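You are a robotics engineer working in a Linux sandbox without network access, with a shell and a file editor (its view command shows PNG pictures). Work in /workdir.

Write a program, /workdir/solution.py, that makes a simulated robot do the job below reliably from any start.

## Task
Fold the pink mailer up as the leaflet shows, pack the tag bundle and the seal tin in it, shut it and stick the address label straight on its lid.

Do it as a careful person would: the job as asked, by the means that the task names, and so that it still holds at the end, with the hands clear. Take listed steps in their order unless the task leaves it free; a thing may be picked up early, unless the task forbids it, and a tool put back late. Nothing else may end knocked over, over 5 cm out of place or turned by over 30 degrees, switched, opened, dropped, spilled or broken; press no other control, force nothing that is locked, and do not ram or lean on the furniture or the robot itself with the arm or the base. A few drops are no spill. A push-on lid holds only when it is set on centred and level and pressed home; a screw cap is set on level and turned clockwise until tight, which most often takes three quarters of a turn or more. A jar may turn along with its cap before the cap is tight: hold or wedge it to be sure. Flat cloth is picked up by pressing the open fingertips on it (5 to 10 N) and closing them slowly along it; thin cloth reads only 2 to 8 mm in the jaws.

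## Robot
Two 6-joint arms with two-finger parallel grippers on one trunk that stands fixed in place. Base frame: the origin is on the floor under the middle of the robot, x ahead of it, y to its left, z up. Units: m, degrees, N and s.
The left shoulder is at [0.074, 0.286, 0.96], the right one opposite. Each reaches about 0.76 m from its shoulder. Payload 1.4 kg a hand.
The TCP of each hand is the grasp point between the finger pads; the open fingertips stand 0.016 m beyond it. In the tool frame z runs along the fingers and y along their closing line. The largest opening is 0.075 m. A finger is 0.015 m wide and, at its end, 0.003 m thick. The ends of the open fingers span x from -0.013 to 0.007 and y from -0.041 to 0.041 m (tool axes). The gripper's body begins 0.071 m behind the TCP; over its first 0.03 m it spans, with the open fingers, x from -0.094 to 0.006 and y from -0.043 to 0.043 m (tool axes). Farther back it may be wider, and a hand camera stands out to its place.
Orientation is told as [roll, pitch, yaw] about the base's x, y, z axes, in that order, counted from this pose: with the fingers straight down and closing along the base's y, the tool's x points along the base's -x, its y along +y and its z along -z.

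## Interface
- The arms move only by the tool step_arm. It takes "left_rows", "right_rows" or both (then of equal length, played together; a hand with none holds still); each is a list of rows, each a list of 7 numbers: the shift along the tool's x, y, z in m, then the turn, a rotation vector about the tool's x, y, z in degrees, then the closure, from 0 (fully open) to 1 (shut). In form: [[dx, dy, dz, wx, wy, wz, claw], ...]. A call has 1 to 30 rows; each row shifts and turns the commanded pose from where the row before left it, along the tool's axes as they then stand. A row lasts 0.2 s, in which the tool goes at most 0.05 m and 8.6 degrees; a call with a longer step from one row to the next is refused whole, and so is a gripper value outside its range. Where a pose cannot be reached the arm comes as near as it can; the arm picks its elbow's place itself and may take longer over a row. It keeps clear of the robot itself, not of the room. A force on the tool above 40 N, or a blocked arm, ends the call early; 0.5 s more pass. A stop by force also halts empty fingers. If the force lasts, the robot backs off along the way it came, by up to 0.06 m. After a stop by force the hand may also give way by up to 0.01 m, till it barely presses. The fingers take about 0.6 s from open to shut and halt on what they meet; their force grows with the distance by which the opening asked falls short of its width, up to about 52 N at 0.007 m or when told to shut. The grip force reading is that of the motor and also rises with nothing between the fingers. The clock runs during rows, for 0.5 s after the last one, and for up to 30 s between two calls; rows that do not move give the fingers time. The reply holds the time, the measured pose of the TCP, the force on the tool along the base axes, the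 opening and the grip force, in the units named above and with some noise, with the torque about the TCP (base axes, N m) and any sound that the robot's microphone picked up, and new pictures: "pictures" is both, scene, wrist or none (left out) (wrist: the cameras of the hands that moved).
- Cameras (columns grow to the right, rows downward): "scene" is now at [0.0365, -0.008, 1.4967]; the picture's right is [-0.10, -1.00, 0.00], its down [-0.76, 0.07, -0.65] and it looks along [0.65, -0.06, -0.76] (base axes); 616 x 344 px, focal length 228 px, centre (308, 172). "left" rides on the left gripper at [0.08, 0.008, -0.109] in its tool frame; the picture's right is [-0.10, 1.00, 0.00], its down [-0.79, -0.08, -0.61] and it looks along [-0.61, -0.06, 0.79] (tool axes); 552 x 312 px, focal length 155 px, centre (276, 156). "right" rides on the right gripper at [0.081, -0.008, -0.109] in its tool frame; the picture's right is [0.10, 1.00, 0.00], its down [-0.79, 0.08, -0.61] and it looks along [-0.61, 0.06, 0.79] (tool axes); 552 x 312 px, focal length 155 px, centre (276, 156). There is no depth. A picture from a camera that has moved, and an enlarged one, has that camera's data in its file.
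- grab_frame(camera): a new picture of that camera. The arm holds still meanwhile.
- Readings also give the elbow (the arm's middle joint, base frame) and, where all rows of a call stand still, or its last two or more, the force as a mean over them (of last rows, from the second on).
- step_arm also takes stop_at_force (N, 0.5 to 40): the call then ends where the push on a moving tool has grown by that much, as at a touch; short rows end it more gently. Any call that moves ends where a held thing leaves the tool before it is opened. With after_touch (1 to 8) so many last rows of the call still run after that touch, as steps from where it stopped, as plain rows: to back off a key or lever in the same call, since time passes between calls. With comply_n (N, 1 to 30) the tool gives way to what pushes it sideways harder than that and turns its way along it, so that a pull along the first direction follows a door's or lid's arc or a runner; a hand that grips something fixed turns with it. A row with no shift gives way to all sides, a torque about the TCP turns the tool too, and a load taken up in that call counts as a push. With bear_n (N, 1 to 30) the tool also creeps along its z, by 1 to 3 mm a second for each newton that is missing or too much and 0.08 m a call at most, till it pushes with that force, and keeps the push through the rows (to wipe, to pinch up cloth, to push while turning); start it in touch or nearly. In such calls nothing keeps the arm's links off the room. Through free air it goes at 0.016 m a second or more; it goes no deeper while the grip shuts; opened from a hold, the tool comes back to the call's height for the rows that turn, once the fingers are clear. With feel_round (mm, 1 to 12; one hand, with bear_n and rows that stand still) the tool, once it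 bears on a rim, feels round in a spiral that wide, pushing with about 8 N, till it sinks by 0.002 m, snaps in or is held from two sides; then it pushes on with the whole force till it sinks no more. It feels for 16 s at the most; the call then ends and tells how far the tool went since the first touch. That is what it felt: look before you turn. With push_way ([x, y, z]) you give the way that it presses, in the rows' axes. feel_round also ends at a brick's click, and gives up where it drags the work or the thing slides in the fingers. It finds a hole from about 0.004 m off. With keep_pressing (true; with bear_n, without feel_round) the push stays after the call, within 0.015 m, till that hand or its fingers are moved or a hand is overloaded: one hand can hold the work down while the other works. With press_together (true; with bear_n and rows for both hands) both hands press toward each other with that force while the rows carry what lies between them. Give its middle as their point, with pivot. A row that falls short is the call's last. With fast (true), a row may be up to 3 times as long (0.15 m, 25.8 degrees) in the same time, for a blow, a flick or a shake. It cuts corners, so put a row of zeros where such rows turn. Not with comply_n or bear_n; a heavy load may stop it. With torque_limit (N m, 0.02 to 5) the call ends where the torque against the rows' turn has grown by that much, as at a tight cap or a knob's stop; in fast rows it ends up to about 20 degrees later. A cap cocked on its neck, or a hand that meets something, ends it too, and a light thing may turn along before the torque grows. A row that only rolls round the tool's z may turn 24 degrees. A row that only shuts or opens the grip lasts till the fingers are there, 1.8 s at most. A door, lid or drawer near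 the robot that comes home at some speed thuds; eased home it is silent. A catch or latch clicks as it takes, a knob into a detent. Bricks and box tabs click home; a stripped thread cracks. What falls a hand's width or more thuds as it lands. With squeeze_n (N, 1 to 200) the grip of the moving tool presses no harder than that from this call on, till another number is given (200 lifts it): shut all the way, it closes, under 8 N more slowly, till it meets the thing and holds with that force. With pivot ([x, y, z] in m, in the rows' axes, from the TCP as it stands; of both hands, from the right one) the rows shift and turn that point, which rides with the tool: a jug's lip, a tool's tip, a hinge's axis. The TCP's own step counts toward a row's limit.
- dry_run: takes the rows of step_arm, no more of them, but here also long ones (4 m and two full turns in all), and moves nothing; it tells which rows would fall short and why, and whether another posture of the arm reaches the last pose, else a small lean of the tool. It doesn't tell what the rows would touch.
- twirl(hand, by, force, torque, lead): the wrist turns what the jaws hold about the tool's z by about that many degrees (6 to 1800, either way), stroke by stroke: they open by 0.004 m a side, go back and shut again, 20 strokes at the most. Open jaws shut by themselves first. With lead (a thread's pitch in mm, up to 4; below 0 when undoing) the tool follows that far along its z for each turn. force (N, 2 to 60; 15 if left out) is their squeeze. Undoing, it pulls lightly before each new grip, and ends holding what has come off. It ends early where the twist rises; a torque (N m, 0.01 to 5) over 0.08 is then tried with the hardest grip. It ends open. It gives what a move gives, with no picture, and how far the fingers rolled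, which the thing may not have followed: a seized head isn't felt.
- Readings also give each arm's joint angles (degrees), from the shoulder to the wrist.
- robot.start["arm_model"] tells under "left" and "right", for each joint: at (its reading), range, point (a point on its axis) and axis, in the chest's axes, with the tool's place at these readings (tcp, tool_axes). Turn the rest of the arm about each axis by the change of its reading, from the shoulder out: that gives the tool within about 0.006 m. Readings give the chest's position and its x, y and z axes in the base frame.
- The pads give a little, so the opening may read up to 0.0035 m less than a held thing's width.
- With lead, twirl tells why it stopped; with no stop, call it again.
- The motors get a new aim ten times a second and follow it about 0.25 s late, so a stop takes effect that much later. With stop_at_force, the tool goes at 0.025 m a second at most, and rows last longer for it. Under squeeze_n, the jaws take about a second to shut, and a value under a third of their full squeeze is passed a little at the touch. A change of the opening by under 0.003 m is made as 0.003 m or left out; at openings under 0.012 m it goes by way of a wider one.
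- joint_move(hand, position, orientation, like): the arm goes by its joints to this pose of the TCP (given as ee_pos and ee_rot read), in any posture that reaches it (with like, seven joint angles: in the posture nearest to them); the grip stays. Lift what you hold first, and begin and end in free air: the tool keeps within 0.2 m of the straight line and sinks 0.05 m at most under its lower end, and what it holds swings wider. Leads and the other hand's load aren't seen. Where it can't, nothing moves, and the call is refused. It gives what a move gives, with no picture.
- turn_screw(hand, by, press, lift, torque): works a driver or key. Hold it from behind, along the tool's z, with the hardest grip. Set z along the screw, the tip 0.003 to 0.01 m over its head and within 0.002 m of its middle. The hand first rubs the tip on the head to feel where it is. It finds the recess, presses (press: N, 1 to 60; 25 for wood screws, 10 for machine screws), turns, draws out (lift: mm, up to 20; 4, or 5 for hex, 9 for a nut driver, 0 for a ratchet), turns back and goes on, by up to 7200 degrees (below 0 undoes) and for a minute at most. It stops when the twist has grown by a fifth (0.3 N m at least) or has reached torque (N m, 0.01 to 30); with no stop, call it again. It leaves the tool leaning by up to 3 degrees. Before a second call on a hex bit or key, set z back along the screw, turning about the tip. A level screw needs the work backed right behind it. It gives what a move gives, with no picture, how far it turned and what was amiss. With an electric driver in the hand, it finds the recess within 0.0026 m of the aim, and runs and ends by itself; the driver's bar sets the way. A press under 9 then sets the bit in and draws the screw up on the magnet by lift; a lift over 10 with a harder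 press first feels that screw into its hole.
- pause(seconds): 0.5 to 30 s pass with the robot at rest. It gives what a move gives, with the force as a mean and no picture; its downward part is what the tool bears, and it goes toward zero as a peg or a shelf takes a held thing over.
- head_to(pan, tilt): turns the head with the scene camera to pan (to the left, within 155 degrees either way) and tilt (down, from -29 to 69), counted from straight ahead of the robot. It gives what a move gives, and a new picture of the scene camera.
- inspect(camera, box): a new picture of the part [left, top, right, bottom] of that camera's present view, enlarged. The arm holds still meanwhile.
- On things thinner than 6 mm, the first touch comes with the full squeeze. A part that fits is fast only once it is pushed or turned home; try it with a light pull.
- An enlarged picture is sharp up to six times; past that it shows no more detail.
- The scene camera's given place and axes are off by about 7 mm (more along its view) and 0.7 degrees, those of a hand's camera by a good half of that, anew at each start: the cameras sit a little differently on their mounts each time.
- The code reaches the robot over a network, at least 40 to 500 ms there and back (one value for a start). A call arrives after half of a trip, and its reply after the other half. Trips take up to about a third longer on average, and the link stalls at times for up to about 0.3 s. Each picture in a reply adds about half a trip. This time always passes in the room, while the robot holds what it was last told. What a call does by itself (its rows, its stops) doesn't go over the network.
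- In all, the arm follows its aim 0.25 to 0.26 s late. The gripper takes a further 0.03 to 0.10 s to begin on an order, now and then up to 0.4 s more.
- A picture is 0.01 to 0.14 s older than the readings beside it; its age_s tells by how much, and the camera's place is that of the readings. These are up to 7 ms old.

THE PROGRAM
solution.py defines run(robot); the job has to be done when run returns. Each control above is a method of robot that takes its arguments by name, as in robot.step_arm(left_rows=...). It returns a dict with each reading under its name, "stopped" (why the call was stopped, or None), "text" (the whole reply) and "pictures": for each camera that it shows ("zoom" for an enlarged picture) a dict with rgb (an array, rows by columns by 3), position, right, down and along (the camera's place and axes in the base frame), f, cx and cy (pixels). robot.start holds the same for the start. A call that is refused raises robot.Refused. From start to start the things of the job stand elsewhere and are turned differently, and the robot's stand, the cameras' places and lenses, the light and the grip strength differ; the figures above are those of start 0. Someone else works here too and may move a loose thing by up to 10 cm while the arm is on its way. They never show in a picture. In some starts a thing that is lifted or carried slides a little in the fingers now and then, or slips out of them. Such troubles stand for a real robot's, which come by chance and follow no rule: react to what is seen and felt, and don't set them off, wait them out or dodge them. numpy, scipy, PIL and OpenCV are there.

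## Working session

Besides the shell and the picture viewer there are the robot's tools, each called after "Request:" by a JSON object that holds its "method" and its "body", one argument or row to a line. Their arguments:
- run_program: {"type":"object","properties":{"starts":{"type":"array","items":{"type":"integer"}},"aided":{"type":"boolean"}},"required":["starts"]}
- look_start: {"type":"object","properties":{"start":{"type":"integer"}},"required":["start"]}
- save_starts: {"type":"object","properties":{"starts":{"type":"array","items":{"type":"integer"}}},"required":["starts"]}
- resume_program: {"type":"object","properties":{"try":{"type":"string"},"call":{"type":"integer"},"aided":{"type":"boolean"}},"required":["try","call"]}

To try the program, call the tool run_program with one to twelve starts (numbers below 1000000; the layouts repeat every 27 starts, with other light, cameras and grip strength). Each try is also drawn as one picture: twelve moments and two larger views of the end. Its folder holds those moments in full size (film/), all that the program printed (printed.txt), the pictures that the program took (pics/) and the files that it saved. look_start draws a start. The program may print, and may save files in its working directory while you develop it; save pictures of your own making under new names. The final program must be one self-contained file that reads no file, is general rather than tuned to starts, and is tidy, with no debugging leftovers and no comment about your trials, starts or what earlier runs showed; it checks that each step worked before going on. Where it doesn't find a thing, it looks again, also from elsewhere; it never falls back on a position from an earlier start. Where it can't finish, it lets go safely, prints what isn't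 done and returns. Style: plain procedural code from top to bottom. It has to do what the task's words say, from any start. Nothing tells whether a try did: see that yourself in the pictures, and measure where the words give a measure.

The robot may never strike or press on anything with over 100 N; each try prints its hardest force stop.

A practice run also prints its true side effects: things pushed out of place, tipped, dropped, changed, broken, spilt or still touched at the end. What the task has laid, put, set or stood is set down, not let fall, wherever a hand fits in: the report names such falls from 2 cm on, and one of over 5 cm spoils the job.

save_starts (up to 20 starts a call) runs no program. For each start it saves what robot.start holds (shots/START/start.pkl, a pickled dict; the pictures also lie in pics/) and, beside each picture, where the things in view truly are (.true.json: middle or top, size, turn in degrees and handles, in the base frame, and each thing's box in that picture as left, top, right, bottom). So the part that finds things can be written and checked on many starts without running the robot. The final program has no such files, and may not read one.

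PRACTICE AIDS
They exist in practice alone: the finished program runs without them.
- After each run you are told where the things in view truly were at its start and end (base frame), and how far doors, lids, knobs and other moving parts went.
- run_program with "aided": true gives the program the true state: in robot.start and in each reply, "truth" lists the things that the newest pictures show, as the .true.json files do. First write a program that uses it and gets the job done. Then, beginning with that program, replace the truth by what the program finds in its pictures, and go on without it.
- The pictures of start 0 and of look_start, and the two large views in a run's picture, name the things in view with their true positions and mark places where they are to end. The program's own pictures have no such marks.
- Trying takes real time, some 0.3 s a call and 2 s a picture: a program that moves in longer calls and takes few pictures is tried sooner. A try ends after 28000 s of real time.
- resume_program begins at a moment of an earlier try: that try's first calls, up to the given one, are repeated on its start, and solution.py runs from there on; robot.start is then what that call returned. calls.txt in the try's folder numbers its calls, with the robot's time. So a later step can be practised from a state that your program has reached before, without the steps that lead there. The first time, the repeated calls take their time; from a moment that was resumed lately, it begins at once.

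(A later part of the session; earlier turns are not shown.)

```bash
cd /workdir; cat src/a_base.py src/b_arm.py src/c_box.py
```

```text
"""Fold the pink mailer, pack it, shut it and label it.

The mailer is modelled as hinged panels. After every step the model is fitted
to a picture of the head camera, and the step is repeated if it did not work.

Lengths are in m and angles in degrees. Places on the mailer are in mm, in the
axes of the flat blank: x to its right, y from the front wall to the lid.
A stance is (fingertip, tool axes, closure) and may add the force to push with.
"""
import re
import cv2
import numpy as np
from scipy.ndimage import distance_transform_edt,map_coordinates
from scipy.optimize import least_squares
from scipy.spatial.distance import cdist
from scipy.spatial.transform import Rotation
X,Y,Z=np.eye(3)
DESK=0.750
# All that is known of the robot, the mailer and the room.
S={}
#= Geometry
def turn(axis,degrees):
    angle=np.radians(degrees); x,y,z=axis; cross=np.array([[0,-z,y],[z,0,-x],[-y,x,0.]])
    return np.eye(3)+np.sin(angle)*cross+(1-np.cos(angle))*cross@cross
def rotation(vector): return Rotation.from_rotvec(np.radians(vector)).as_matrix()
def rotation_vector(R): return Rotation.from_matrix(R).as_rotvec(degrees=True)
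def heading(R): return np.degrees(np.arctan2(R[1,0],R[0,0]))
def wrapped(angle,period=360): return (angle+period/2)%period-period/2
def unit(vector): return np.asarray(vector,float)/np.linalg.norm(vector)
def ramp(value,low,high): return np.clip((value-low)/(high-low),0,1)
def between(a,b,share):
    """The pose that lies this share of the way from pose a to pose b."""
    return a[0]+share*(b[0]-a[0]),a[1]@rotation(share*rotation_vector(a[1].T@b[1]))
def sample(image,uv): return map_coordinates(image,[uv[...,1],uv[...,0]],order=1,cval=0.)
def thick(points,radius=0.):
    """Points as balls: rows of x, y, z and radius."""
    return np.concatenate([points,np.broadcast_to(radius,points.shape[:-1])[...,None]],-1)
#= The arms
HANDS=('left','right')
OTHER={'left':'right','right':'left'}
SIDE={'left':1,'right':-1}
DOWN=np.diag([-1.,1,-1])
AHEAD=np.array([[0.,0,1],[0,1,0],[-1,0,0]])
TIP=np.array([0,0,0.016])
WRIST_TO_TCP=np.array([0.0441,0,0.1663])
LOW=np.array([-140,-85,-86,-87,-87,-117.])
HIGH=np.array([140,115,83,87,87,117.])
# How far friction keeps each joint behind its aim, and its stiffness in N m a degree.
FRICTION=np.array([0.22,0.6,0.42,0.28,0.42,0.42])
STIFFNESS=np.radians([80,80,80,10,10,10.])
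# An arm's flaws: six joint offsets, three sags, the first joint's play, the camera's mount.
USUAL_FLAWS=np.r_[np.zeros(6),0.15,0.4,0,-0.2,np.zeros(6)]
FLAW_SPREAD=np.r_[0.8,1.5,1.5,2,2,2.5,0.15,0.3,0.4,0.06,[0.003]*3,[0.35]*3]
def shoulder(hand): return np.array([0.06,0.3*SIDE[hand],0.96])
def links(hand,q):
    """Elbow, wrist, the wrist's last joint and the tool axes at these joint angles."""
    upper,fore,pitch=np.radians(np.cumsum(q[1:4])); swing=turn(Z,q[0])
    elbow=np.array([0.02+0.264*np.sin(upper),0,0.264*np.cos(upper)])
    wrist=elbow+[0.245*np.cos(fore)+0.06*np.sin(fore),0,0.06*np.cos(fore)-0.245*np.sin(fore)]
    centre=wrist+[0.074*np.cos(pitch),0,-0.074*np.sin(pitch)]
    R=swing@turn(Y,np.degrees(pitch))@turn(Z,q[4])@turn(X,q[5])@AHEAD
    return *(shoulder(hand)+swing@point for point in (elbow,wrist,centre)),R
def tip_pose(hand,q):
    *_,centre,R=links(hand,q)
    return centre+R@(WRIST_TO_TCP+TIP),R
def solve(hand,tip,R):
    """Joint angles for one or many poses, and how far the elbow is stretched (1 is straight)."""
    d=tip-R@(WRIST_TO_TCP+TIP)-shoulder(hand); swing=np.arctan2(d[...,1],d[...,0]); c,s=np.cos(swing)[...,None],np.sin(swing)[...,None]
    out,across=c*R[...,0,:]+s*R[...,1,:],c*R[...,1,:]-s*R[...,0,:]
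    pitch=(np.arctan2(-R[...,2,2],out[...,2])+1.6)%(2*np.pi)-1.6; yaw=np.arcsin(np.clip(across[...,2],-1,1)); roll=np.arctan2(across[...,0],across[...,1])
    far=np.hypot(d[...,0],d[...,1])-0.02-0.074*np.cos(pitch); high=d[...,2]+0.074*np.sin(pitch); fore=np.hypot(0.245,0.06)
    stretch=(far**2+high**2-0.264**2-fore**2)/(2*0.264*fore); bend=np.arccos(np.clip(stretch,-1,1))
    upper=np.arctan2(far,high)-np.arctan2(fore*np.sin(bend),0.264+fore*np.cos(bend)); elbow=bend-np.arctan2(0.245,0.06)
    return np.degrees(np.stack([swing,upper,elbow,pitch-upper-elbow,yaw,roll],-1)),stretch
def joints(hand,tip,R): return solve(hand,tip,R)[0]
def reachable(hand,tip,R):
    """Degrees left to the nearest limit of the arm; negative where it cannot reach."""
    q,stretch=solve(hand,tip,R)
    return np.minimum(np.minimum(q-LOW,HIGH-q).min(-1),(0.96-stretch)*100)
def jacobian(hand,q):
    """The fingertip's shift for each radian of each joint."""
    return np.array([tip_pose(hand,q+step)[0]-tip_pose(hand,q)[0] for step in 0.01*np.eye(6)]).T/np.radians(0.01)
def true_joints(hand,q,flaws,sense):
    """Where the joints truly are when they read q, after moving in this sense."""
    elbow,wrist,centre,R=links(hand,q); swing=turn(Z,q[0]); body=centre+0.065*R[:,2]
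    at_wrist=9.81*(0.8*centre+0.7*body-1.5*wrist)@swing[:,0]; at_elbow=at_wrist+9.81*2*(wrist-elbow)@swing[:,0]
    at_yaw=-6.9*(body-centre)@np.cross(Z,swing@turn(Y,q[1:4].sum())@Z)
    return q+flaws[:6]+[flaws[9]*sense[0],0,*flaws[6:9]*[at_elbow,at_wrist,at_yaw],0]
def reading(hand):
    R=Rotation.from_euler('xyz',S['reply'][hand+'_ee_rot'],degrees=True).as_matrix()@DOWN
    return S['reply'][hand+'_ee_pos']+R@TIP,R
def where(hand):
    arm=S[hand]
    return tip_pose(hand,true_joints(hand,joints(hand,*reading(hand)),arm['flaws'],arm['sense']))
def wanted(hand,tip,R):
    """The joint readings at which the fingertip truly has this pose."""
    arm=S[hand]; q=target=joints(hand,tip,R)
    for _ in range(2): q=q+target-true_joints(hand,q,arm['flaws'],arm['sense'])
    return q
def take_stock(hand):
    """Plan on from where the hand is."""
    S[hand].update(told=reading(hand),q=joints(hand,*reading(hand)),goal=where(hand),push=np.zeros(3))
def begin(robot):
    S.update(robot=robot,reply=robot.start,heard='',locked=set(),packed=[],room=NOTHING)
    for hand in HANDS:
        S[hand]=dict(claw=0.,sense=np.zeros(6),bias=np.zeros(6),flaws=USUAL_FLAWS,grip=None,lens=(camera(robot.start['pictures'][hand]),*reading(hand))); take_stock(hand)
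def aim(hand,q,claw):
    """The command that brings the soft joints to q, against friction and the wanted push."""
    arm=S[hand]
    if arm['push'].any():
        J=jacobian(hand,q); give=arm['push']@J/STIFFNESS; q=q+give*min(1,0.045/np.linalg.norm(J@np.radians(give)))
    arm.update(sense=np.clip(arm['sense']+(q-arm['q'])/0.25,-1,1),q=q,claw=claw)
    return *tip_pose(hand,np.clip(q+arm['bias']+FRICTION*arm['sense'],LOW-0.8,HIGH+0.8)),claw
def row(a,b,claw):
    shift=(b[0]-b[1]@TIP-a[0]+a[1]@TIP)@a[1]
    return [*map(float,shift),*map(float,rotation_vector(a[1].T@b[1])),float(claw)]
def row_count(a,b):
    whole=row(a,b,0)
    return 1+int(max(np.linalg.norm(whole[:3])/0.046,np.linalg.norm(whole[3:6])/8.5))
def play(aims,hold=0,**options):
    """Send the hands' aims in calls of up to 30 rows, and rest on the last for hold rows."""
    total=max(map(len,aims.values()))+hold; done=0
    while done<total:
        rows={hand:[] for hand in aims}; owners=[]
        for k in range(done,total):
            goals={hand:line[min(k,len(line)-1)] for hand,line in aims.items()}; count=max(row_count(S[hand]['told'],goal) for hand,goal in goals.items())
            if owners and len(owners)+count>30: break
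            for hand,goal in goals.items():
                poses=[between(S[hand]['told'],goal,share) for share in np.linspace(0,1,count+1)]
                rows[hand]+=[row(a,b,goal[2]) for a,b in zip(poses,poses[1:])]; S[hand]['told']=goal[:2]
            owners+=[k]*count
        reply=S['reply']=S['robot'].step_arm(**{hand+'_rows':rows[hand] for hand in rows},**options); done=owners[-1]+1
        S['heard']+=' '.join(re.findall('heard: .*',reply['text']))
        if 'left the tool' in str(reply['stopped']):
            # Card that slides off a finger ends the call and resets both hands' aims.
            for hand in HANDS: aims.setdefault(hand,[(*S[hand]['told'],S[hand]['claw'])]); S[hand]['told']=reading(hand)
            at=re.search(r'row (\d+)',reply['stopped']); done=min(owners[min(int(at[1]),len(owners))-1] if at else done,total-1)
        elif reply['stopped'] or 'out of reach' in reply['text']:
            log('STOP',[line for line in reply['text'].split('\n') if 'reach' in line])
            for hand in HANDS: take_stock(hand)
            raise RuntimeError('the arms were stopped: %s'%(reply['stopped'] or 'out of reach'))
def move(ways,step=0.025,swing=6,hold=0,by_joints=False,**options):
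    """Take each hand through a stance or a list of them; None keeps a part as it is."""
    ways={hand:way if isinstance(way,list) else [way] for hand,way in ways.items()}; aims={hand:[] for hand in ways}
    for k in range(max(map(len,ways.values()))):
        legs={}
        for hand,way in ways.items():
            arm=S[hand]; stance=way[min(k,len(way)-1)]; tip,R,claw=(old if new is None else new for old,new in zip((*arm['goal'],arm['claw']),stance))
            legs[hand]=(arm['goal'],(tip,R),claw,stance[3] if len(stance)>3 else np.zeros(3))
            log_if(reachable(hand,tip,R)<0 or headroom(hand,tip,R,claw)<0.002,'!! reach',hand,tip,reachable(hand,tip,R),headroom(hand,tip,R,claw))
        count=int(np.ceil(max(max(np.linalg.norm(b[0]-a[0])/step,np.linalg.norm(rotation_vector(a[1].T@b[1]))/swing,1) for a,b,*_ in legs.values())))
        for hand,(a,b,claw,push) in legs.items():
            arm=S[hand]; first,last,old_push=arm['q'],wanted(hand,*b),arm['push']; parts=max(count,int(np.abs(last-first).max()/swing)*by_joints)
            for share in np.arange(1,parts+1)/parts:
                arm['push']=old_push+share*(push-old_push)
                aims[hand].append(aim(hand,first+share*(last-first) if by_joints else wanted(hand,*between(a,b,share)),claw))
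            arm['goal']=b
    play(aims,hold,**options)
def settle(hand,tries=1):
    """In free air, take out what the joints still fall short."""
    arm=S[hand]
    for _ in range(tries):
        if np.linalg.norm(where(hand)[0]-arm['goal'][0])<0.001: break
        q=wanted(hand,*arm['goal']); error=q-joints(hand,*reading(hand)); clear=np.abs(error)>0.12
        arm['bias']=np.clip(arm['bias']+np.where(clear&(error*arm['sense']<0),0.6,1)*error,-3,3); arm['q']=q-2*error*clear
        play({hand:[aim(hand,q,arm['claw'])]})
def lag(hand): return S[hand]['goal'][0]-where(hand)[0]
def opening(hand): return S['reply'][hand+'_finger_gap']
def closure(width): return float(np.clip(1-width/0.075,0,1))
def wait(seconds): S['reply']=S['robot'].pause(seconds=seconds)
#= The mailer
CARD=0.0015
def mirrored(half): return half+[(-x,y) for x,y in half[::-1]]
def panel(parent,hinge,axis,outline):
    return dict(parent=parent,hinge=np.array([*hinge,0])/1000,axis=np.array([*axis,0.]),outline=np.c_[outline,np.zeros(len(outline))]/1000)
def blank():
    """The mailer's panels, each with the panel and the crease that it hangs on."""
    front=[(83.5,-56),(83.5,-113.3),(11.2,-113.3),(8.6,-107.2),(4.2,-103.9)]
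    tuck=[(73.3,223.4),(73.3,255),(71.6,263),(66.8,270.6),(60,275.5),(51.5,277.3)]
    ear=np.array([(83.5,58.5),(135.3,58.5),(135.3,96.3),(110.5,110.7),(83.5,112.2)])
    outer=np.array([(85.8,-56.8),(143.8,-56.8),(143.8,56.8),(85.8,56.8)])
    rim=np.array([(143.8,-54),(148.6,-53.5),(148.6,53.5),(143.8,54)])
    inner=np.array([(148.6,-53.5),(205.3,-50.7),(205.3,50.7),(148.6,53.5)])
    wing=np.array([(78,115),(93,121.3),(102.5,128.5),(113,140.5),(127.4,163),(127.4,202),(78,219.8)])
    panels={'base':panel(None,(0,0),(1,0),mirrored([(85.8,-56),(85.8,56)]))}
    panels['front']=panel('base',(0,-56),(-1,0),mirrored(front))
    panels['back']=panel('base',(0,56),(1,0),mirrored([(83.5,56),(83.5,113.8)]))
    panels['lid']=panel('back',(0,113.8),(1,0),mirrored([(78,113.8),(78,223.4)]))
    panels['tuck']=panel('lid',(0,223.4),(1,0),mirrored(tuck))
    for side,s in (('right',1),('left',-1)):
        panels[side+' front ear']=panel('front',(s*83.5,0),(0,-s),ear*[s,-1])
        panels[side+' back ear']=panel('back',(s*83.5,0),(0,-s),ear*[s,1])
        panels[side+' wall']=panel('base',(s*85.8,0),(0,-s),outer*[s,1])
        panels[side+' rim']=panel(side+' wall',(s*143.8,0),(0,-s),rim*[s,1])
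        panels[side+' lining']=panel(side+' rim',(s*148.6,0),(0,-s),inner*[s,1])
        panels[side+' wing']=panel('lid',(s*78,0),(0,-s),wing*[s,1])
    return panels
PANELS=blank()
NAMES=list(PANELS)
CREASES=NAMES[1:]
def layout():
    """Which panel lies at each square millimetre of the flat blank, or -1."""
    index=np.full((600,600),-1,'i2')
    for k,P in enumerate(PANELS.values()): cv2.fillPoly(index,[np.round(P['outline'][:,:2]*1000+300).astype('i4')],k)
    return index
LAYOUT=layout()
def panel_at(points):
    cell=np.clip(points[...,:2]*1000+300.5,0,599).astype(int)
    return LAYOUT[cell[...,1],cell[...,0]]
def borders(step):
    """Points along all panels' borders: panel, place, outward direction, panel beyond."""
    rows=[]
    for k,P in enumerate(PANELS.values()):
        corners=P['outline']; following=np.roll(corners,-1,0); sense=np.sign(np.cross(corners,following)[:,2].sum())
        for a,b in zip(corners,following):
            count=round(np.linalg.norm(b-a)/step); outward=sense*np.cross(unit(b-a),Z)
            rows+=[(k,*(a+(b-a)*(j+0.5)/count),*outward) for j in range(count)]
    rows=np.array(rows); owner,points,outward=rows[:,0].astype(int),rows[:,1:4],rows[:,4:]; beyond=panel_at(points+0.0012*outward)
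    return owner,points,outward,np.where(beyond==owner,-1,beyond)
OWNER,BORDER,OUTWARD,BEYOND=borders(0.006)
def panel_points(k):
    grid=np.array([(x,y,0) for x in np.arange(-0.2,0.21,0.016) for y in np.arange(-0.104,0.28,0.016)])
    return np.r_[PANELS[NAMES[k]]['outline'],BORDER[OWNER==k][::2],grid[panel_at(grid)==k]]
POINTS={name:panel_points(k) for k,name in enumerate(NAMES)}
def lying_at(x,y,yaw): return dict(p=np.array([x,y,DESK+CARD/2]),R=turn(Z,yaw))
def frames(box):
    """Each panel's rotation and shift from the flat blank to where it is in this state."""
    placed={'base':(box['R'],box['p'])}
    for name in CREASES:
        P=PANELS[name]; R,p=placed[P['parent']]; fold=turn(P['axis'],box[name])
        placed[name]=(R@fold,p+R@(P['hinge']-fold@P['hinge']))
    return placed
def spot(box,name,x,y,z=0):
    R,p=frames(box)[name]
    return R@np.array([x,y,z])/1000+p
def card(box,names=NAMES):
    placed=frames(box)
    return thick(np.concatenate([np.zeros((0,3))]+[POINTS[n]@placed[n][0].T+placed[n][1] for n in names]),CARD/2)
def branch(name):
    """A panel and all that hang on it."""
    return [name]+[m for n in CREASES if PANELS[n]['parent']==name for m in branch(n)]
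def all_but(*names): return [n for n in NAMES if n not in names]
def raised(points): return points[points[:,2]>DESK+0.004]
def tipped(box,tilt,about=0.056,**angles):
    """The mailer with its front lifted by tilt, about the line y = about of its base."""
    R=box['R']@turn(X,-tilt)
    return dict(box,R=R,p=box['p']+(box['R']-R)@[0,about,0],**angles)
def tilt_of(box): return -np.degrees(np.arcsin(box['R'][2,1]))
def level(box):
    flat=tipped(box,-tilt_of(box))
    return dict(flat,**lying_at(*flat['p'][:2],heading(box['R'])))
```

```bash
cd /workdir; cat src/d_see.py src/e_plan.py
```

```text
#= Fitting the mailer to a picture
def camera(picture):
    axes=Rotation.from_matrix(np.array([picture['right'],picture['down'],picture['along']]).T).as_matrix()
    return dict(p=np.array(picture['position'],float),R=axes,f=picture['f'],centre=np.array([picture['cx'],picture['cy']])-0.5,rgb=picture['rgb'])
def shifted(cam,change,about):
    """The camera moved by change[:3] and turned by change[3:] about a point."""
    R=rotation(change[3:6])
    return dict(cam,R=R@cam['R'],p=about+R@(cam['p']-about)+change[:3])
def project(cam,points):
    local=(points-cam['p'])@cam['R']
    return cam['centre']+cam['f']*local[...,:2]/np.maximum(local[...,2:],1e-3)
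def blur(image,sigma): return cv2.GaussianBlur(image,(0,0),sigma)
def tints(rgb):
    """Red and blue against green, and the brightness."""
    r,g,b=cv2.split(blur(rgb.astype('f4'),0.7))
    return (r-g)/(r+g+20),(b-g)/(b+g+20),(r+g+b)/3
def lines(image,floor):
    """Edges as doubled-angle vectors, so that both flanks of a thin line add up."""
    dy,dx=np.gradient(image)
    return np.dstack([dx*dx-dy*dy,2*dx*dy])/(dx*dx+dy*dy+floor**2)[...,None]
def prepared(cam):
    """The camera with its picture sorted into pink card, wood and edges."""
    red,blue,light=tints(cam['rgb']); magenta=np.clip(red+blue,-0.12,0.16)
    pink=ramp(magenta,0.02,0.08)*ramp(red,0.01,0.05)*ramp(light,15,30)
    wood=ramp(red-blue,0.14,0.24)*ramp(-magenta,-0.02,0.02)*ramp(light,35,55)
    near=cv2.dilate(blur(pink,1),np.ones((7,7)))[...,None]; edges=(lines(np.log(light+15),0.045)+lines(pink,0.15))*near
    return dict(cam,pink=pink,wood=wood,magenta=magenta,edges=blur(edges,0.8),wide_edges=blur(edges,2)*1.5,worth=pink-0.25-0.75*wood)
def silhouette(placed,cam,shrink=1):
    mask=np.zeros(np.array(cam['rgb'].shape[:2])//shrink,'u1')
    for name,(R,p) in placed.items():
        corners=PANELS[name]['outline']@R.T+p
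        if ((corners-cam['p'])@cam['R'][:,2]).min()>0.01: cv2.fillPoly(mask,[np.round(((project(cam,corners)+0.5)/shrink-0.5)*16).astype('i4')],1,shift=4)
    return mask
def border_points(box,cam):
    """The panels' rotations and shifts, and their borders on the faces toward the camera."""
    R,p=map(np.array,zip(*frames(box).values())); facing=R[:,:,2]*np.sign(np.sum(R[:,:,2]*(cam['p']-p),1))[:,None]
    return R,p,np.einsum('nij,nj->ni',R[OWNER],BORDER)+(p+facing*CARD/2)[OWNER]
def visible_borders(box,cam):
    """The border points that show as edges: indices, pixels, outward normals, length in pixels."""
    R,p,points=border_points(box,cam); eye=np.einsum('kji,kj->ki',R,cam['p']-p)[:,None]; rays=(points-cam['p'])@R
    share=-eye[...,2]/(rays[...,2]+1e-9); hidden=((share>0)&(share<0.9985)&(panel_at(eye+share[...,None]*rays)==np.arange(len(R))[:,None])).any(0)
    uv=project(cam,points); outward=np.einsum('nij,nj->ni',R[OWNER],OUTWARD)
    along=project(cam,points+0.001*np.cross(R[OWNER,:,2],outward))-uv; length=np.linalg.norm(along,axis=1)+1e-9
    normal=along[:,::-1]*[1,-1]/length[:,None]; normal*=np.sign(np.sum(normal*(project(cam,points+0.001*outward)-uv),1))[:,None]
    smooth=(BEYOND>=0)&(np.sum(R[OWNER,:,2]*R[BEYOND,:,2],1)>0.9); height,width=cam['pink'].shape
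    inside=(uv>4).all(1)&(uv<[width-5,height-5]).all(1)&((points-cam['p'])@cam['R'][:,2]>0.03)
    i=np.flatnonzero(inside&~hidden&~smooth)
    return i,uv[i],normal[i],length[i]*np.where(BEYOND[i]<0,6,3)
def edge_strength(edges,uv,normal):
    pixel=np.round(uv).astype(int); found=edges[np.clip(pixel[...,1],0,len(edges)-1),np.clip(pixel[...,0],0,edges.shape[1]-1)]
    return found[...,0]*(normal[...,0]**2-normal[...,1]**2)+found[...,1]*2*normal[...,0]*normal[...,1]
def likeness(box,cam):
    """How well a state of the mailer explains the picture's pink area and edges."""
    _,uv,normal,length=visible_borders(box,cam); cell=tuple((uv[:,::-1]/2).astype(int).T)
    # Borders that fall on one another share the edge that they lie on.
    crowd=np.zeros(np.array(cam['pink'].shape)//2,'f4'); np.add.at(crowd,cell,length); length=length/np.maximum(1,blur(crowd,1.6)[cell]*2)
    return length@(np.minimum(edge_strength(cam['wide_edges'],uv,normal),0.7)-0.22)+0.12*cv2.sumElems(silhouette(frames(box),cam)*cam['worth'])[0]
def matches(box,cam,reach,inner):
    """For each visible border point, the nearest edge of the picture across it."""
    i,uv,normal,_=visible_borders(box,cam); mask=silhouette(frames(box),cam).astype('f4'); steps=np.arange(-reach-4,reach+4.1,0.5)
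    outline=(sample(mask,uv+2.5*normal)<0.1)&(sample(mask,uv+5*normal)<0.1)&(sample(mask,uv-2.5*normal)>0.9)
    path=uv[:,None]+steps[:,None]*normal[:,None]; magenta,pink,wood=(sample(cam[k],path) for k in ('magenta','pink','wood'))
    drop=(magenta[:,6:-10]-magenta[:,10:-6])/0.15*pink[:,2:-14]*(1-pink[:,14:-2])*(0.5*inner+wood[:,14:-2])
    strength=np.where(outline[:,None],drop,0.6*inner*edge_strength(cam['edges'],path[:,8:-8],normal[:,None]))
    steps=steps[8:-8]; peak=np.argmax(strength*(1-0.4*(steps/reach)**2),1); weight=np.maximum(strength,0)**2*(np.abs(steps-steps[peak,None])<1.6)
    offset=weight@steps/(weight.sum(1)+1e-9); good=strength.max(1)>0.25
    return dict(i=i[good],uv=(uv+offset[:,None]*normal)[good],normal=normal[good],weight=np.where(outline,1,0.4)[good],tried=int((outline|inner).sum()))
def fit(make,x,spread,reaches,inner=False):
    """Refine the numbers x, from which make() builds a mailer and a camera, on the edges."""
    x=np.array(x,float); spread=np.array(spread,float); first=x.copy(); identity=np.eye(len(x))
    def errors(x,found):
        box,cam=make(x)
        return np.sum((project(cam,border_points(box,cam)[2][found['i']])-found['uv'])*found['normal'],1)
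    for reach in reaches:
        found=matches(*make(x),reach,inner); error=errors(x,found); change=np.zeros(len(x))
        slopes=np.array([(errors(x+0.01*step,found)-error)/0.01 for step in np.diag(spread)]).T
        for scale in np.maximum(reach/np.array([2,4,8]),[1.2,1,0.8]):
            weight=found['weight']/(1+((error+slopes@change)/scale)**2)**2/max(scale,1.5)**2; certainty=slopes.T@(slopes*weight[:,None])+identity
            change=-np.linalg.solve(certainty,slopes.T@(weight*error)+(x-first)/spread)
        x=x+change*spread
    agreeing=int(np.sum(np.abs(error+slopes@change)<1.5))
    return x,dict(agreeing=agreeing,share=agreeing/max(found['tried'],1),doubt=np.sqrt(np.diag(np.linalg.inv(certainty)))*spread)
def slid(box,x,y,yaw): return dict(box,p=box['p']+[x,y,0],R=turn(Z,yaw)@box['R'])
def best_places(box,cam,reach,yaws):
    """For each turn of the mailer, the shift within reach at which its silhouette fits best."""
    worth=cv2.resize(cam['worth'],None,fx=0.25,fy=0.25,interpolation=cv2.INTER_AREA); middle=box['p']+0.03*Z
    per_metre=(project(cam,middle+0.01*np.array([X,Y]))-project(cam,middle))/0.01/4; pad=int(reach*np.abs(per_metre).max())+1
    padded=np.pad(worth,pad); shifts=np.dstack(np.meshgrid(*[np.arange(-pad,pad+1)]*2))@np.linalg.inv(per_metre); far=np.linalg.norm(shifts,axis=2)>reach; found=[]
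    for yaw in yaws:
        mask=silhouette(frames(slid(box,0,0,yaw)),cam,4).astype('f4'); score=cv2.matchTemplate(padded,mask,cv2.TM_CCORR)-1e6*far
        found.append((score.max(),slid(box,*shifts.reshape(-1,2)[score.argmax()],yaw)))
    return [state for _,state in sorted(found,key=lambda f:-f[0])]
def scanned(box,cam,name,angles,expected):
    states=[dict(box,**{name:a}) for a in [box[name],*angles]]
    return max(states,key=lambda s:likeness(s,cam)-0.25*abs(s[name]-expected))
def refined(box,cam,spreads,reaches):
    def make(x): return dict(tipped(slid(box,*x[:3]),x[3]),**dict(zip(CREASES,x[4:]))),cam
    x,quality=fit(make,[0,0,0,0]+[box[n] for n in CREASES],spreads,reaches,True)
    return make(x)[0],quality
def estimate(guesses,cam,ranges,tilt=0.01):
    """The state of the mailer in a picture. The creases named in ranges are searched throughout."""
    guess=guesses[0]; spreads=[0.02,0.02,5,tilt]+[6 if n in ranges else 0.01 if n in S['locked'] else 1.5 for n in CREASES]; results=[]
    for box in guesses+best_places(guess,cam,0.04,range(-18,19,3))[:1]:
        for step in (6,3):
            for name,(low,high) in ranges.items(): box=scanned(box,cam,name,np.arange(low,high+1,step),guess[name])
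            box=max([box]+best_places(box,cam,0.02,(-6,-3,0,3,6))[:2],key=lambda state:likeness(state,cam))
            box,quality=refined(box,cam,spreads,(8,5,3))
        results.append((-likeness(box,cam),(box,quality)))
    return cheapest(results)[1]
#= Keeping clear
# The hand in tool axes from the fingertip: a wedge of fingers, a block, and balls behind it.
FINGER=np.array([(x,3+0.3*d,-d) for d in (0,15,35,60,85) for x in (6,0.5-0.49*d,-5-0.98*d)])/1000
BODY=np.array([(x,y,-d) for x in (6,-27,-60,-94) for y in (-43,0,43) for d in (87,117)])/1000
BALLS=np.array([(-44,0,-130),(-44,0,-160),(85,0,-133),(50,0,-150),(15,0,-155),(-44,0,-182)])/1000
RADII=np.array([33,36,25,16,18]+[40]*8)/1000
WEDGE=np.array([(1,0,0,6),(-1,0,0.98,5),(0,1,0.3,3),(0,-1,0.3,3),(0,0,1,0),(0,0,-1,87)])/[1,1,1,1000]
CORNERS=np.array([(x,y,0) for x in (-5,6) for y in (-3,3)])/1000
NOTHING=np.zeros((0,4))
def carried(points,tip,R): return tip[...,None,:]+points@np.swapaxes(R,-1,-2)
def arm_balls(hand,tip,R):
    q=np.radians(joints(hand,tip,R)); upper,_,pitch=np.moveaxis(np.cumsum(q[...,1:4],-1),-1,0)[...,None]
    out=np.stack([np.cos(q[...,0]),np.sin(q[...,0]),0*q[...,0]],-1); near=carried(BALLS,tip,R); centre=near[...,-1,:]
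    elbow=shoulder(hand)+out*(0.02+0.264*np.sin(upper))+Z*0.264*np.cos(upper); wrist=centre-0.074*(out*np.cos(pitch)-Z*np.sin(pitch))
    motor=centre+0.045*(out*np.sin(pitch)+Z*np.cos(pitch))
    return thick(np.concatenate([near,motor[...,None,:],np.linspace(wrist,elbow,6,axis=-2)],-2),RADII)
def shape(hand,tip,R,claw):
    finger=FINGER+[0,0.0375*(1-claw),0]
    return np.concatenate([thick(carried(np.r_[finger,finger*[1,-1,1],BODY],tip,R)),arm_balls(hand,tip,R)],-2)
def gap(hand,tip,R,claw,things,fingers=True):
    """The distance from the hand and forearm, in one or many poses, to the nearest thing."""
    x,y,z=np.moveaxis((things[:,:3]-tip[...,None,:])@R*1000,-1,0); y=np.abs(y); beside=y-37.5*(1-claw)
    near=np.max([x-6,-94-x,y-43,z+87,-117-z],0)
    if fingers: near=np.minimum(near,np.max([x-6,(0.98*z-5-x)/1.4,-beside,(beside-3+0.3*z)/1.04,z,-z-87],0))
    balls=arm_balls(hand,tip,R); apart=cdist(balls[...,:3].reshape(-1,3),things[:,:3]).reshape(*balls.shape[:-1],-1)
    return (np.minimum(near/1000,(apart-RADII[:,None]).min(-2))-things[:,3]).min(-1,initial=1)
def headroom(hand,tip,R,claw):
    """The distance to the robot's own mounting plate, and of all but the fingertips to the desk."""
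    balls=shape(hand,tip,R,claw); x,_,z,radius=np.moveaxis(balls,-1,0); at_tip=np.linalg.norm(balls[...,:3]-tip[...,None,:],axis=-1)<0.065
    ahead,above=x-0.152,np.abs(z-0.825)-0.04; plate=np.hypot(np.maximum(ahead,0),np.maximum(above,0))+np.minimum(np.maximum(ahead,above),0)-radius
    return np.minimum((z-radius+at_tip).min(-1)-DESK+0.012*(tip[...,2]<DESK),plate.min(-1))
def thinned(things): return things[np.unique(np.round(things/0.012),axis=0,return_index=True)[1]]
def sweep(hand,stances): return np.concatenate([shape(hand,*s[:3]) for s in stances])+[0,0,0,0.008]
def around(hand):
    """The other hand and the things on the desk."""
    other=OTHER[hand]
    return np.r_[sweep(other,[(*S[other]['goal'],S[other]['claw'])]),S['room']]
def shortfall(value,wish): return np.maximum(0,1-value/wish)**2*10
def trouble(hand,tip,R,claw,things,wish=0.02):
    """What a stance costs: nothing if it is well within reach and clear of all."""
    return shortfall(reachable(hand,tip,R),12)+3*shortfall(headroom(hand,tip,R,claw),0.02)+shortfall(gap(hand,tip,R,claw,things),wish)
def worst(hand,stances,things,wish=0.02):
    tips,axes,claws=map(np.array,zip(*[s[:3] for s in stances]))
    return max(trouble(hand,tips[claws==c],axes[claws==c],c,things,wish).max() for c in set(claws))
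def cheapest(options): return min(options,key=lambda option:option[0],default=(np.inf,None))
def affordable(option,what,limit=25):
    log(what,'cost %.1f'%option[0])
    if option[0]>limit: raise RuntimeError('found no room to '+what)
    return option[1]
def leanings(tilts,rolls):
    """Tool axes that lean from straight down by these angles, to all sides and rolled all round."""
    sides=[(tilt,side) for tilt in tilts for side in np.linspace(0,360,max(1,round(tilt*0.45)),endpoint=False)]
    return np.array([rotation(tilt*turn(Z,side)[:,0])@turn(Z,roll)@DOWN for tilt,side in sides for roll in np.arange(rolls)*360/rolls])
STANCES=leanings((0,13,26,39,52,65),18)
def route(hand,tip,R,claw,margin):
    """Stances that lead by the joints, clear of the mailer and all else, to this one."""
    things=np.r_[card(S['box']),around(hand)]; first,last=joints(hand,*S[hand]['goal']),joints(hand,tip,R); chance=np.random.default_rng(0)
    def room(q):
        pose=tip_pose(hand,q)
        return min(gap(hand,*pose,claw,things),headroom(hand,*pose,claw),pose[0][2]-DESK)
    def free(a,b,least):
        steps=np.linspace(a,b,int(np.abs((b-a)*[1,1,1,0.5,0.4,0.25]).max()/2.5)+3)[1:-1]
        return all(room(q)>least for q in chance.permutation(steps))
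    least=min(margin,room(first),room(last))
    if free(first,last,least-0.004): return [(tip,R,claw)]
    for k in range(500):
        scatter=0.6+k/200; shares=([0.5],[0.1,0.9])[k%2]
        stops=[np.clip(first+share*(last-first)+scatter*chance.normal([0,-8,-8,10,0,0],[12,10,12,15,12,10]),LOW+3,HIGH-3) for share in shares]; way=[first,*stops,last]
        if all(room(q)>least and reachable(hand,*tip_pose(hand,q))>2 for q in stops) and all(free(a,b,least-0.004-k*2e-5) for a,b in zip(way,way[1:])):
            return [(*tip_pose(hand,q),claw) for q in stops]+[(tip,R,claw)]
    raise RuntimeError('found no free way for the %s hand'%hand)
def go(hand,way,**options): move({hand:way},**options)
def travel(hand,stance,margin=0.025): go(hand,route(hand,*stance[:3],margin),by_joints=True)
def drawn_back(stance,distance): return stance[0]-distance*stance[1][:,2],*stance[1:3]
def back_off(hand,distance=0.045):
    stance=(*S[hand]['goal'],None); go(hand,[stance,drawn_back(stance,distance)])
def parked(hand): return np.array([0.27,0.48*SIDE[hand],1.0]),turn(Z,25*SIDE[hand])@turn(Y,-10)@DOWN,1
def park(*hands):
    for hand in hands or HANDS:
        if np.linalg.norm(S[hand]['goal'][0]-parked(hand)[0])>0.001: travel(hand,parked(hand))
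```

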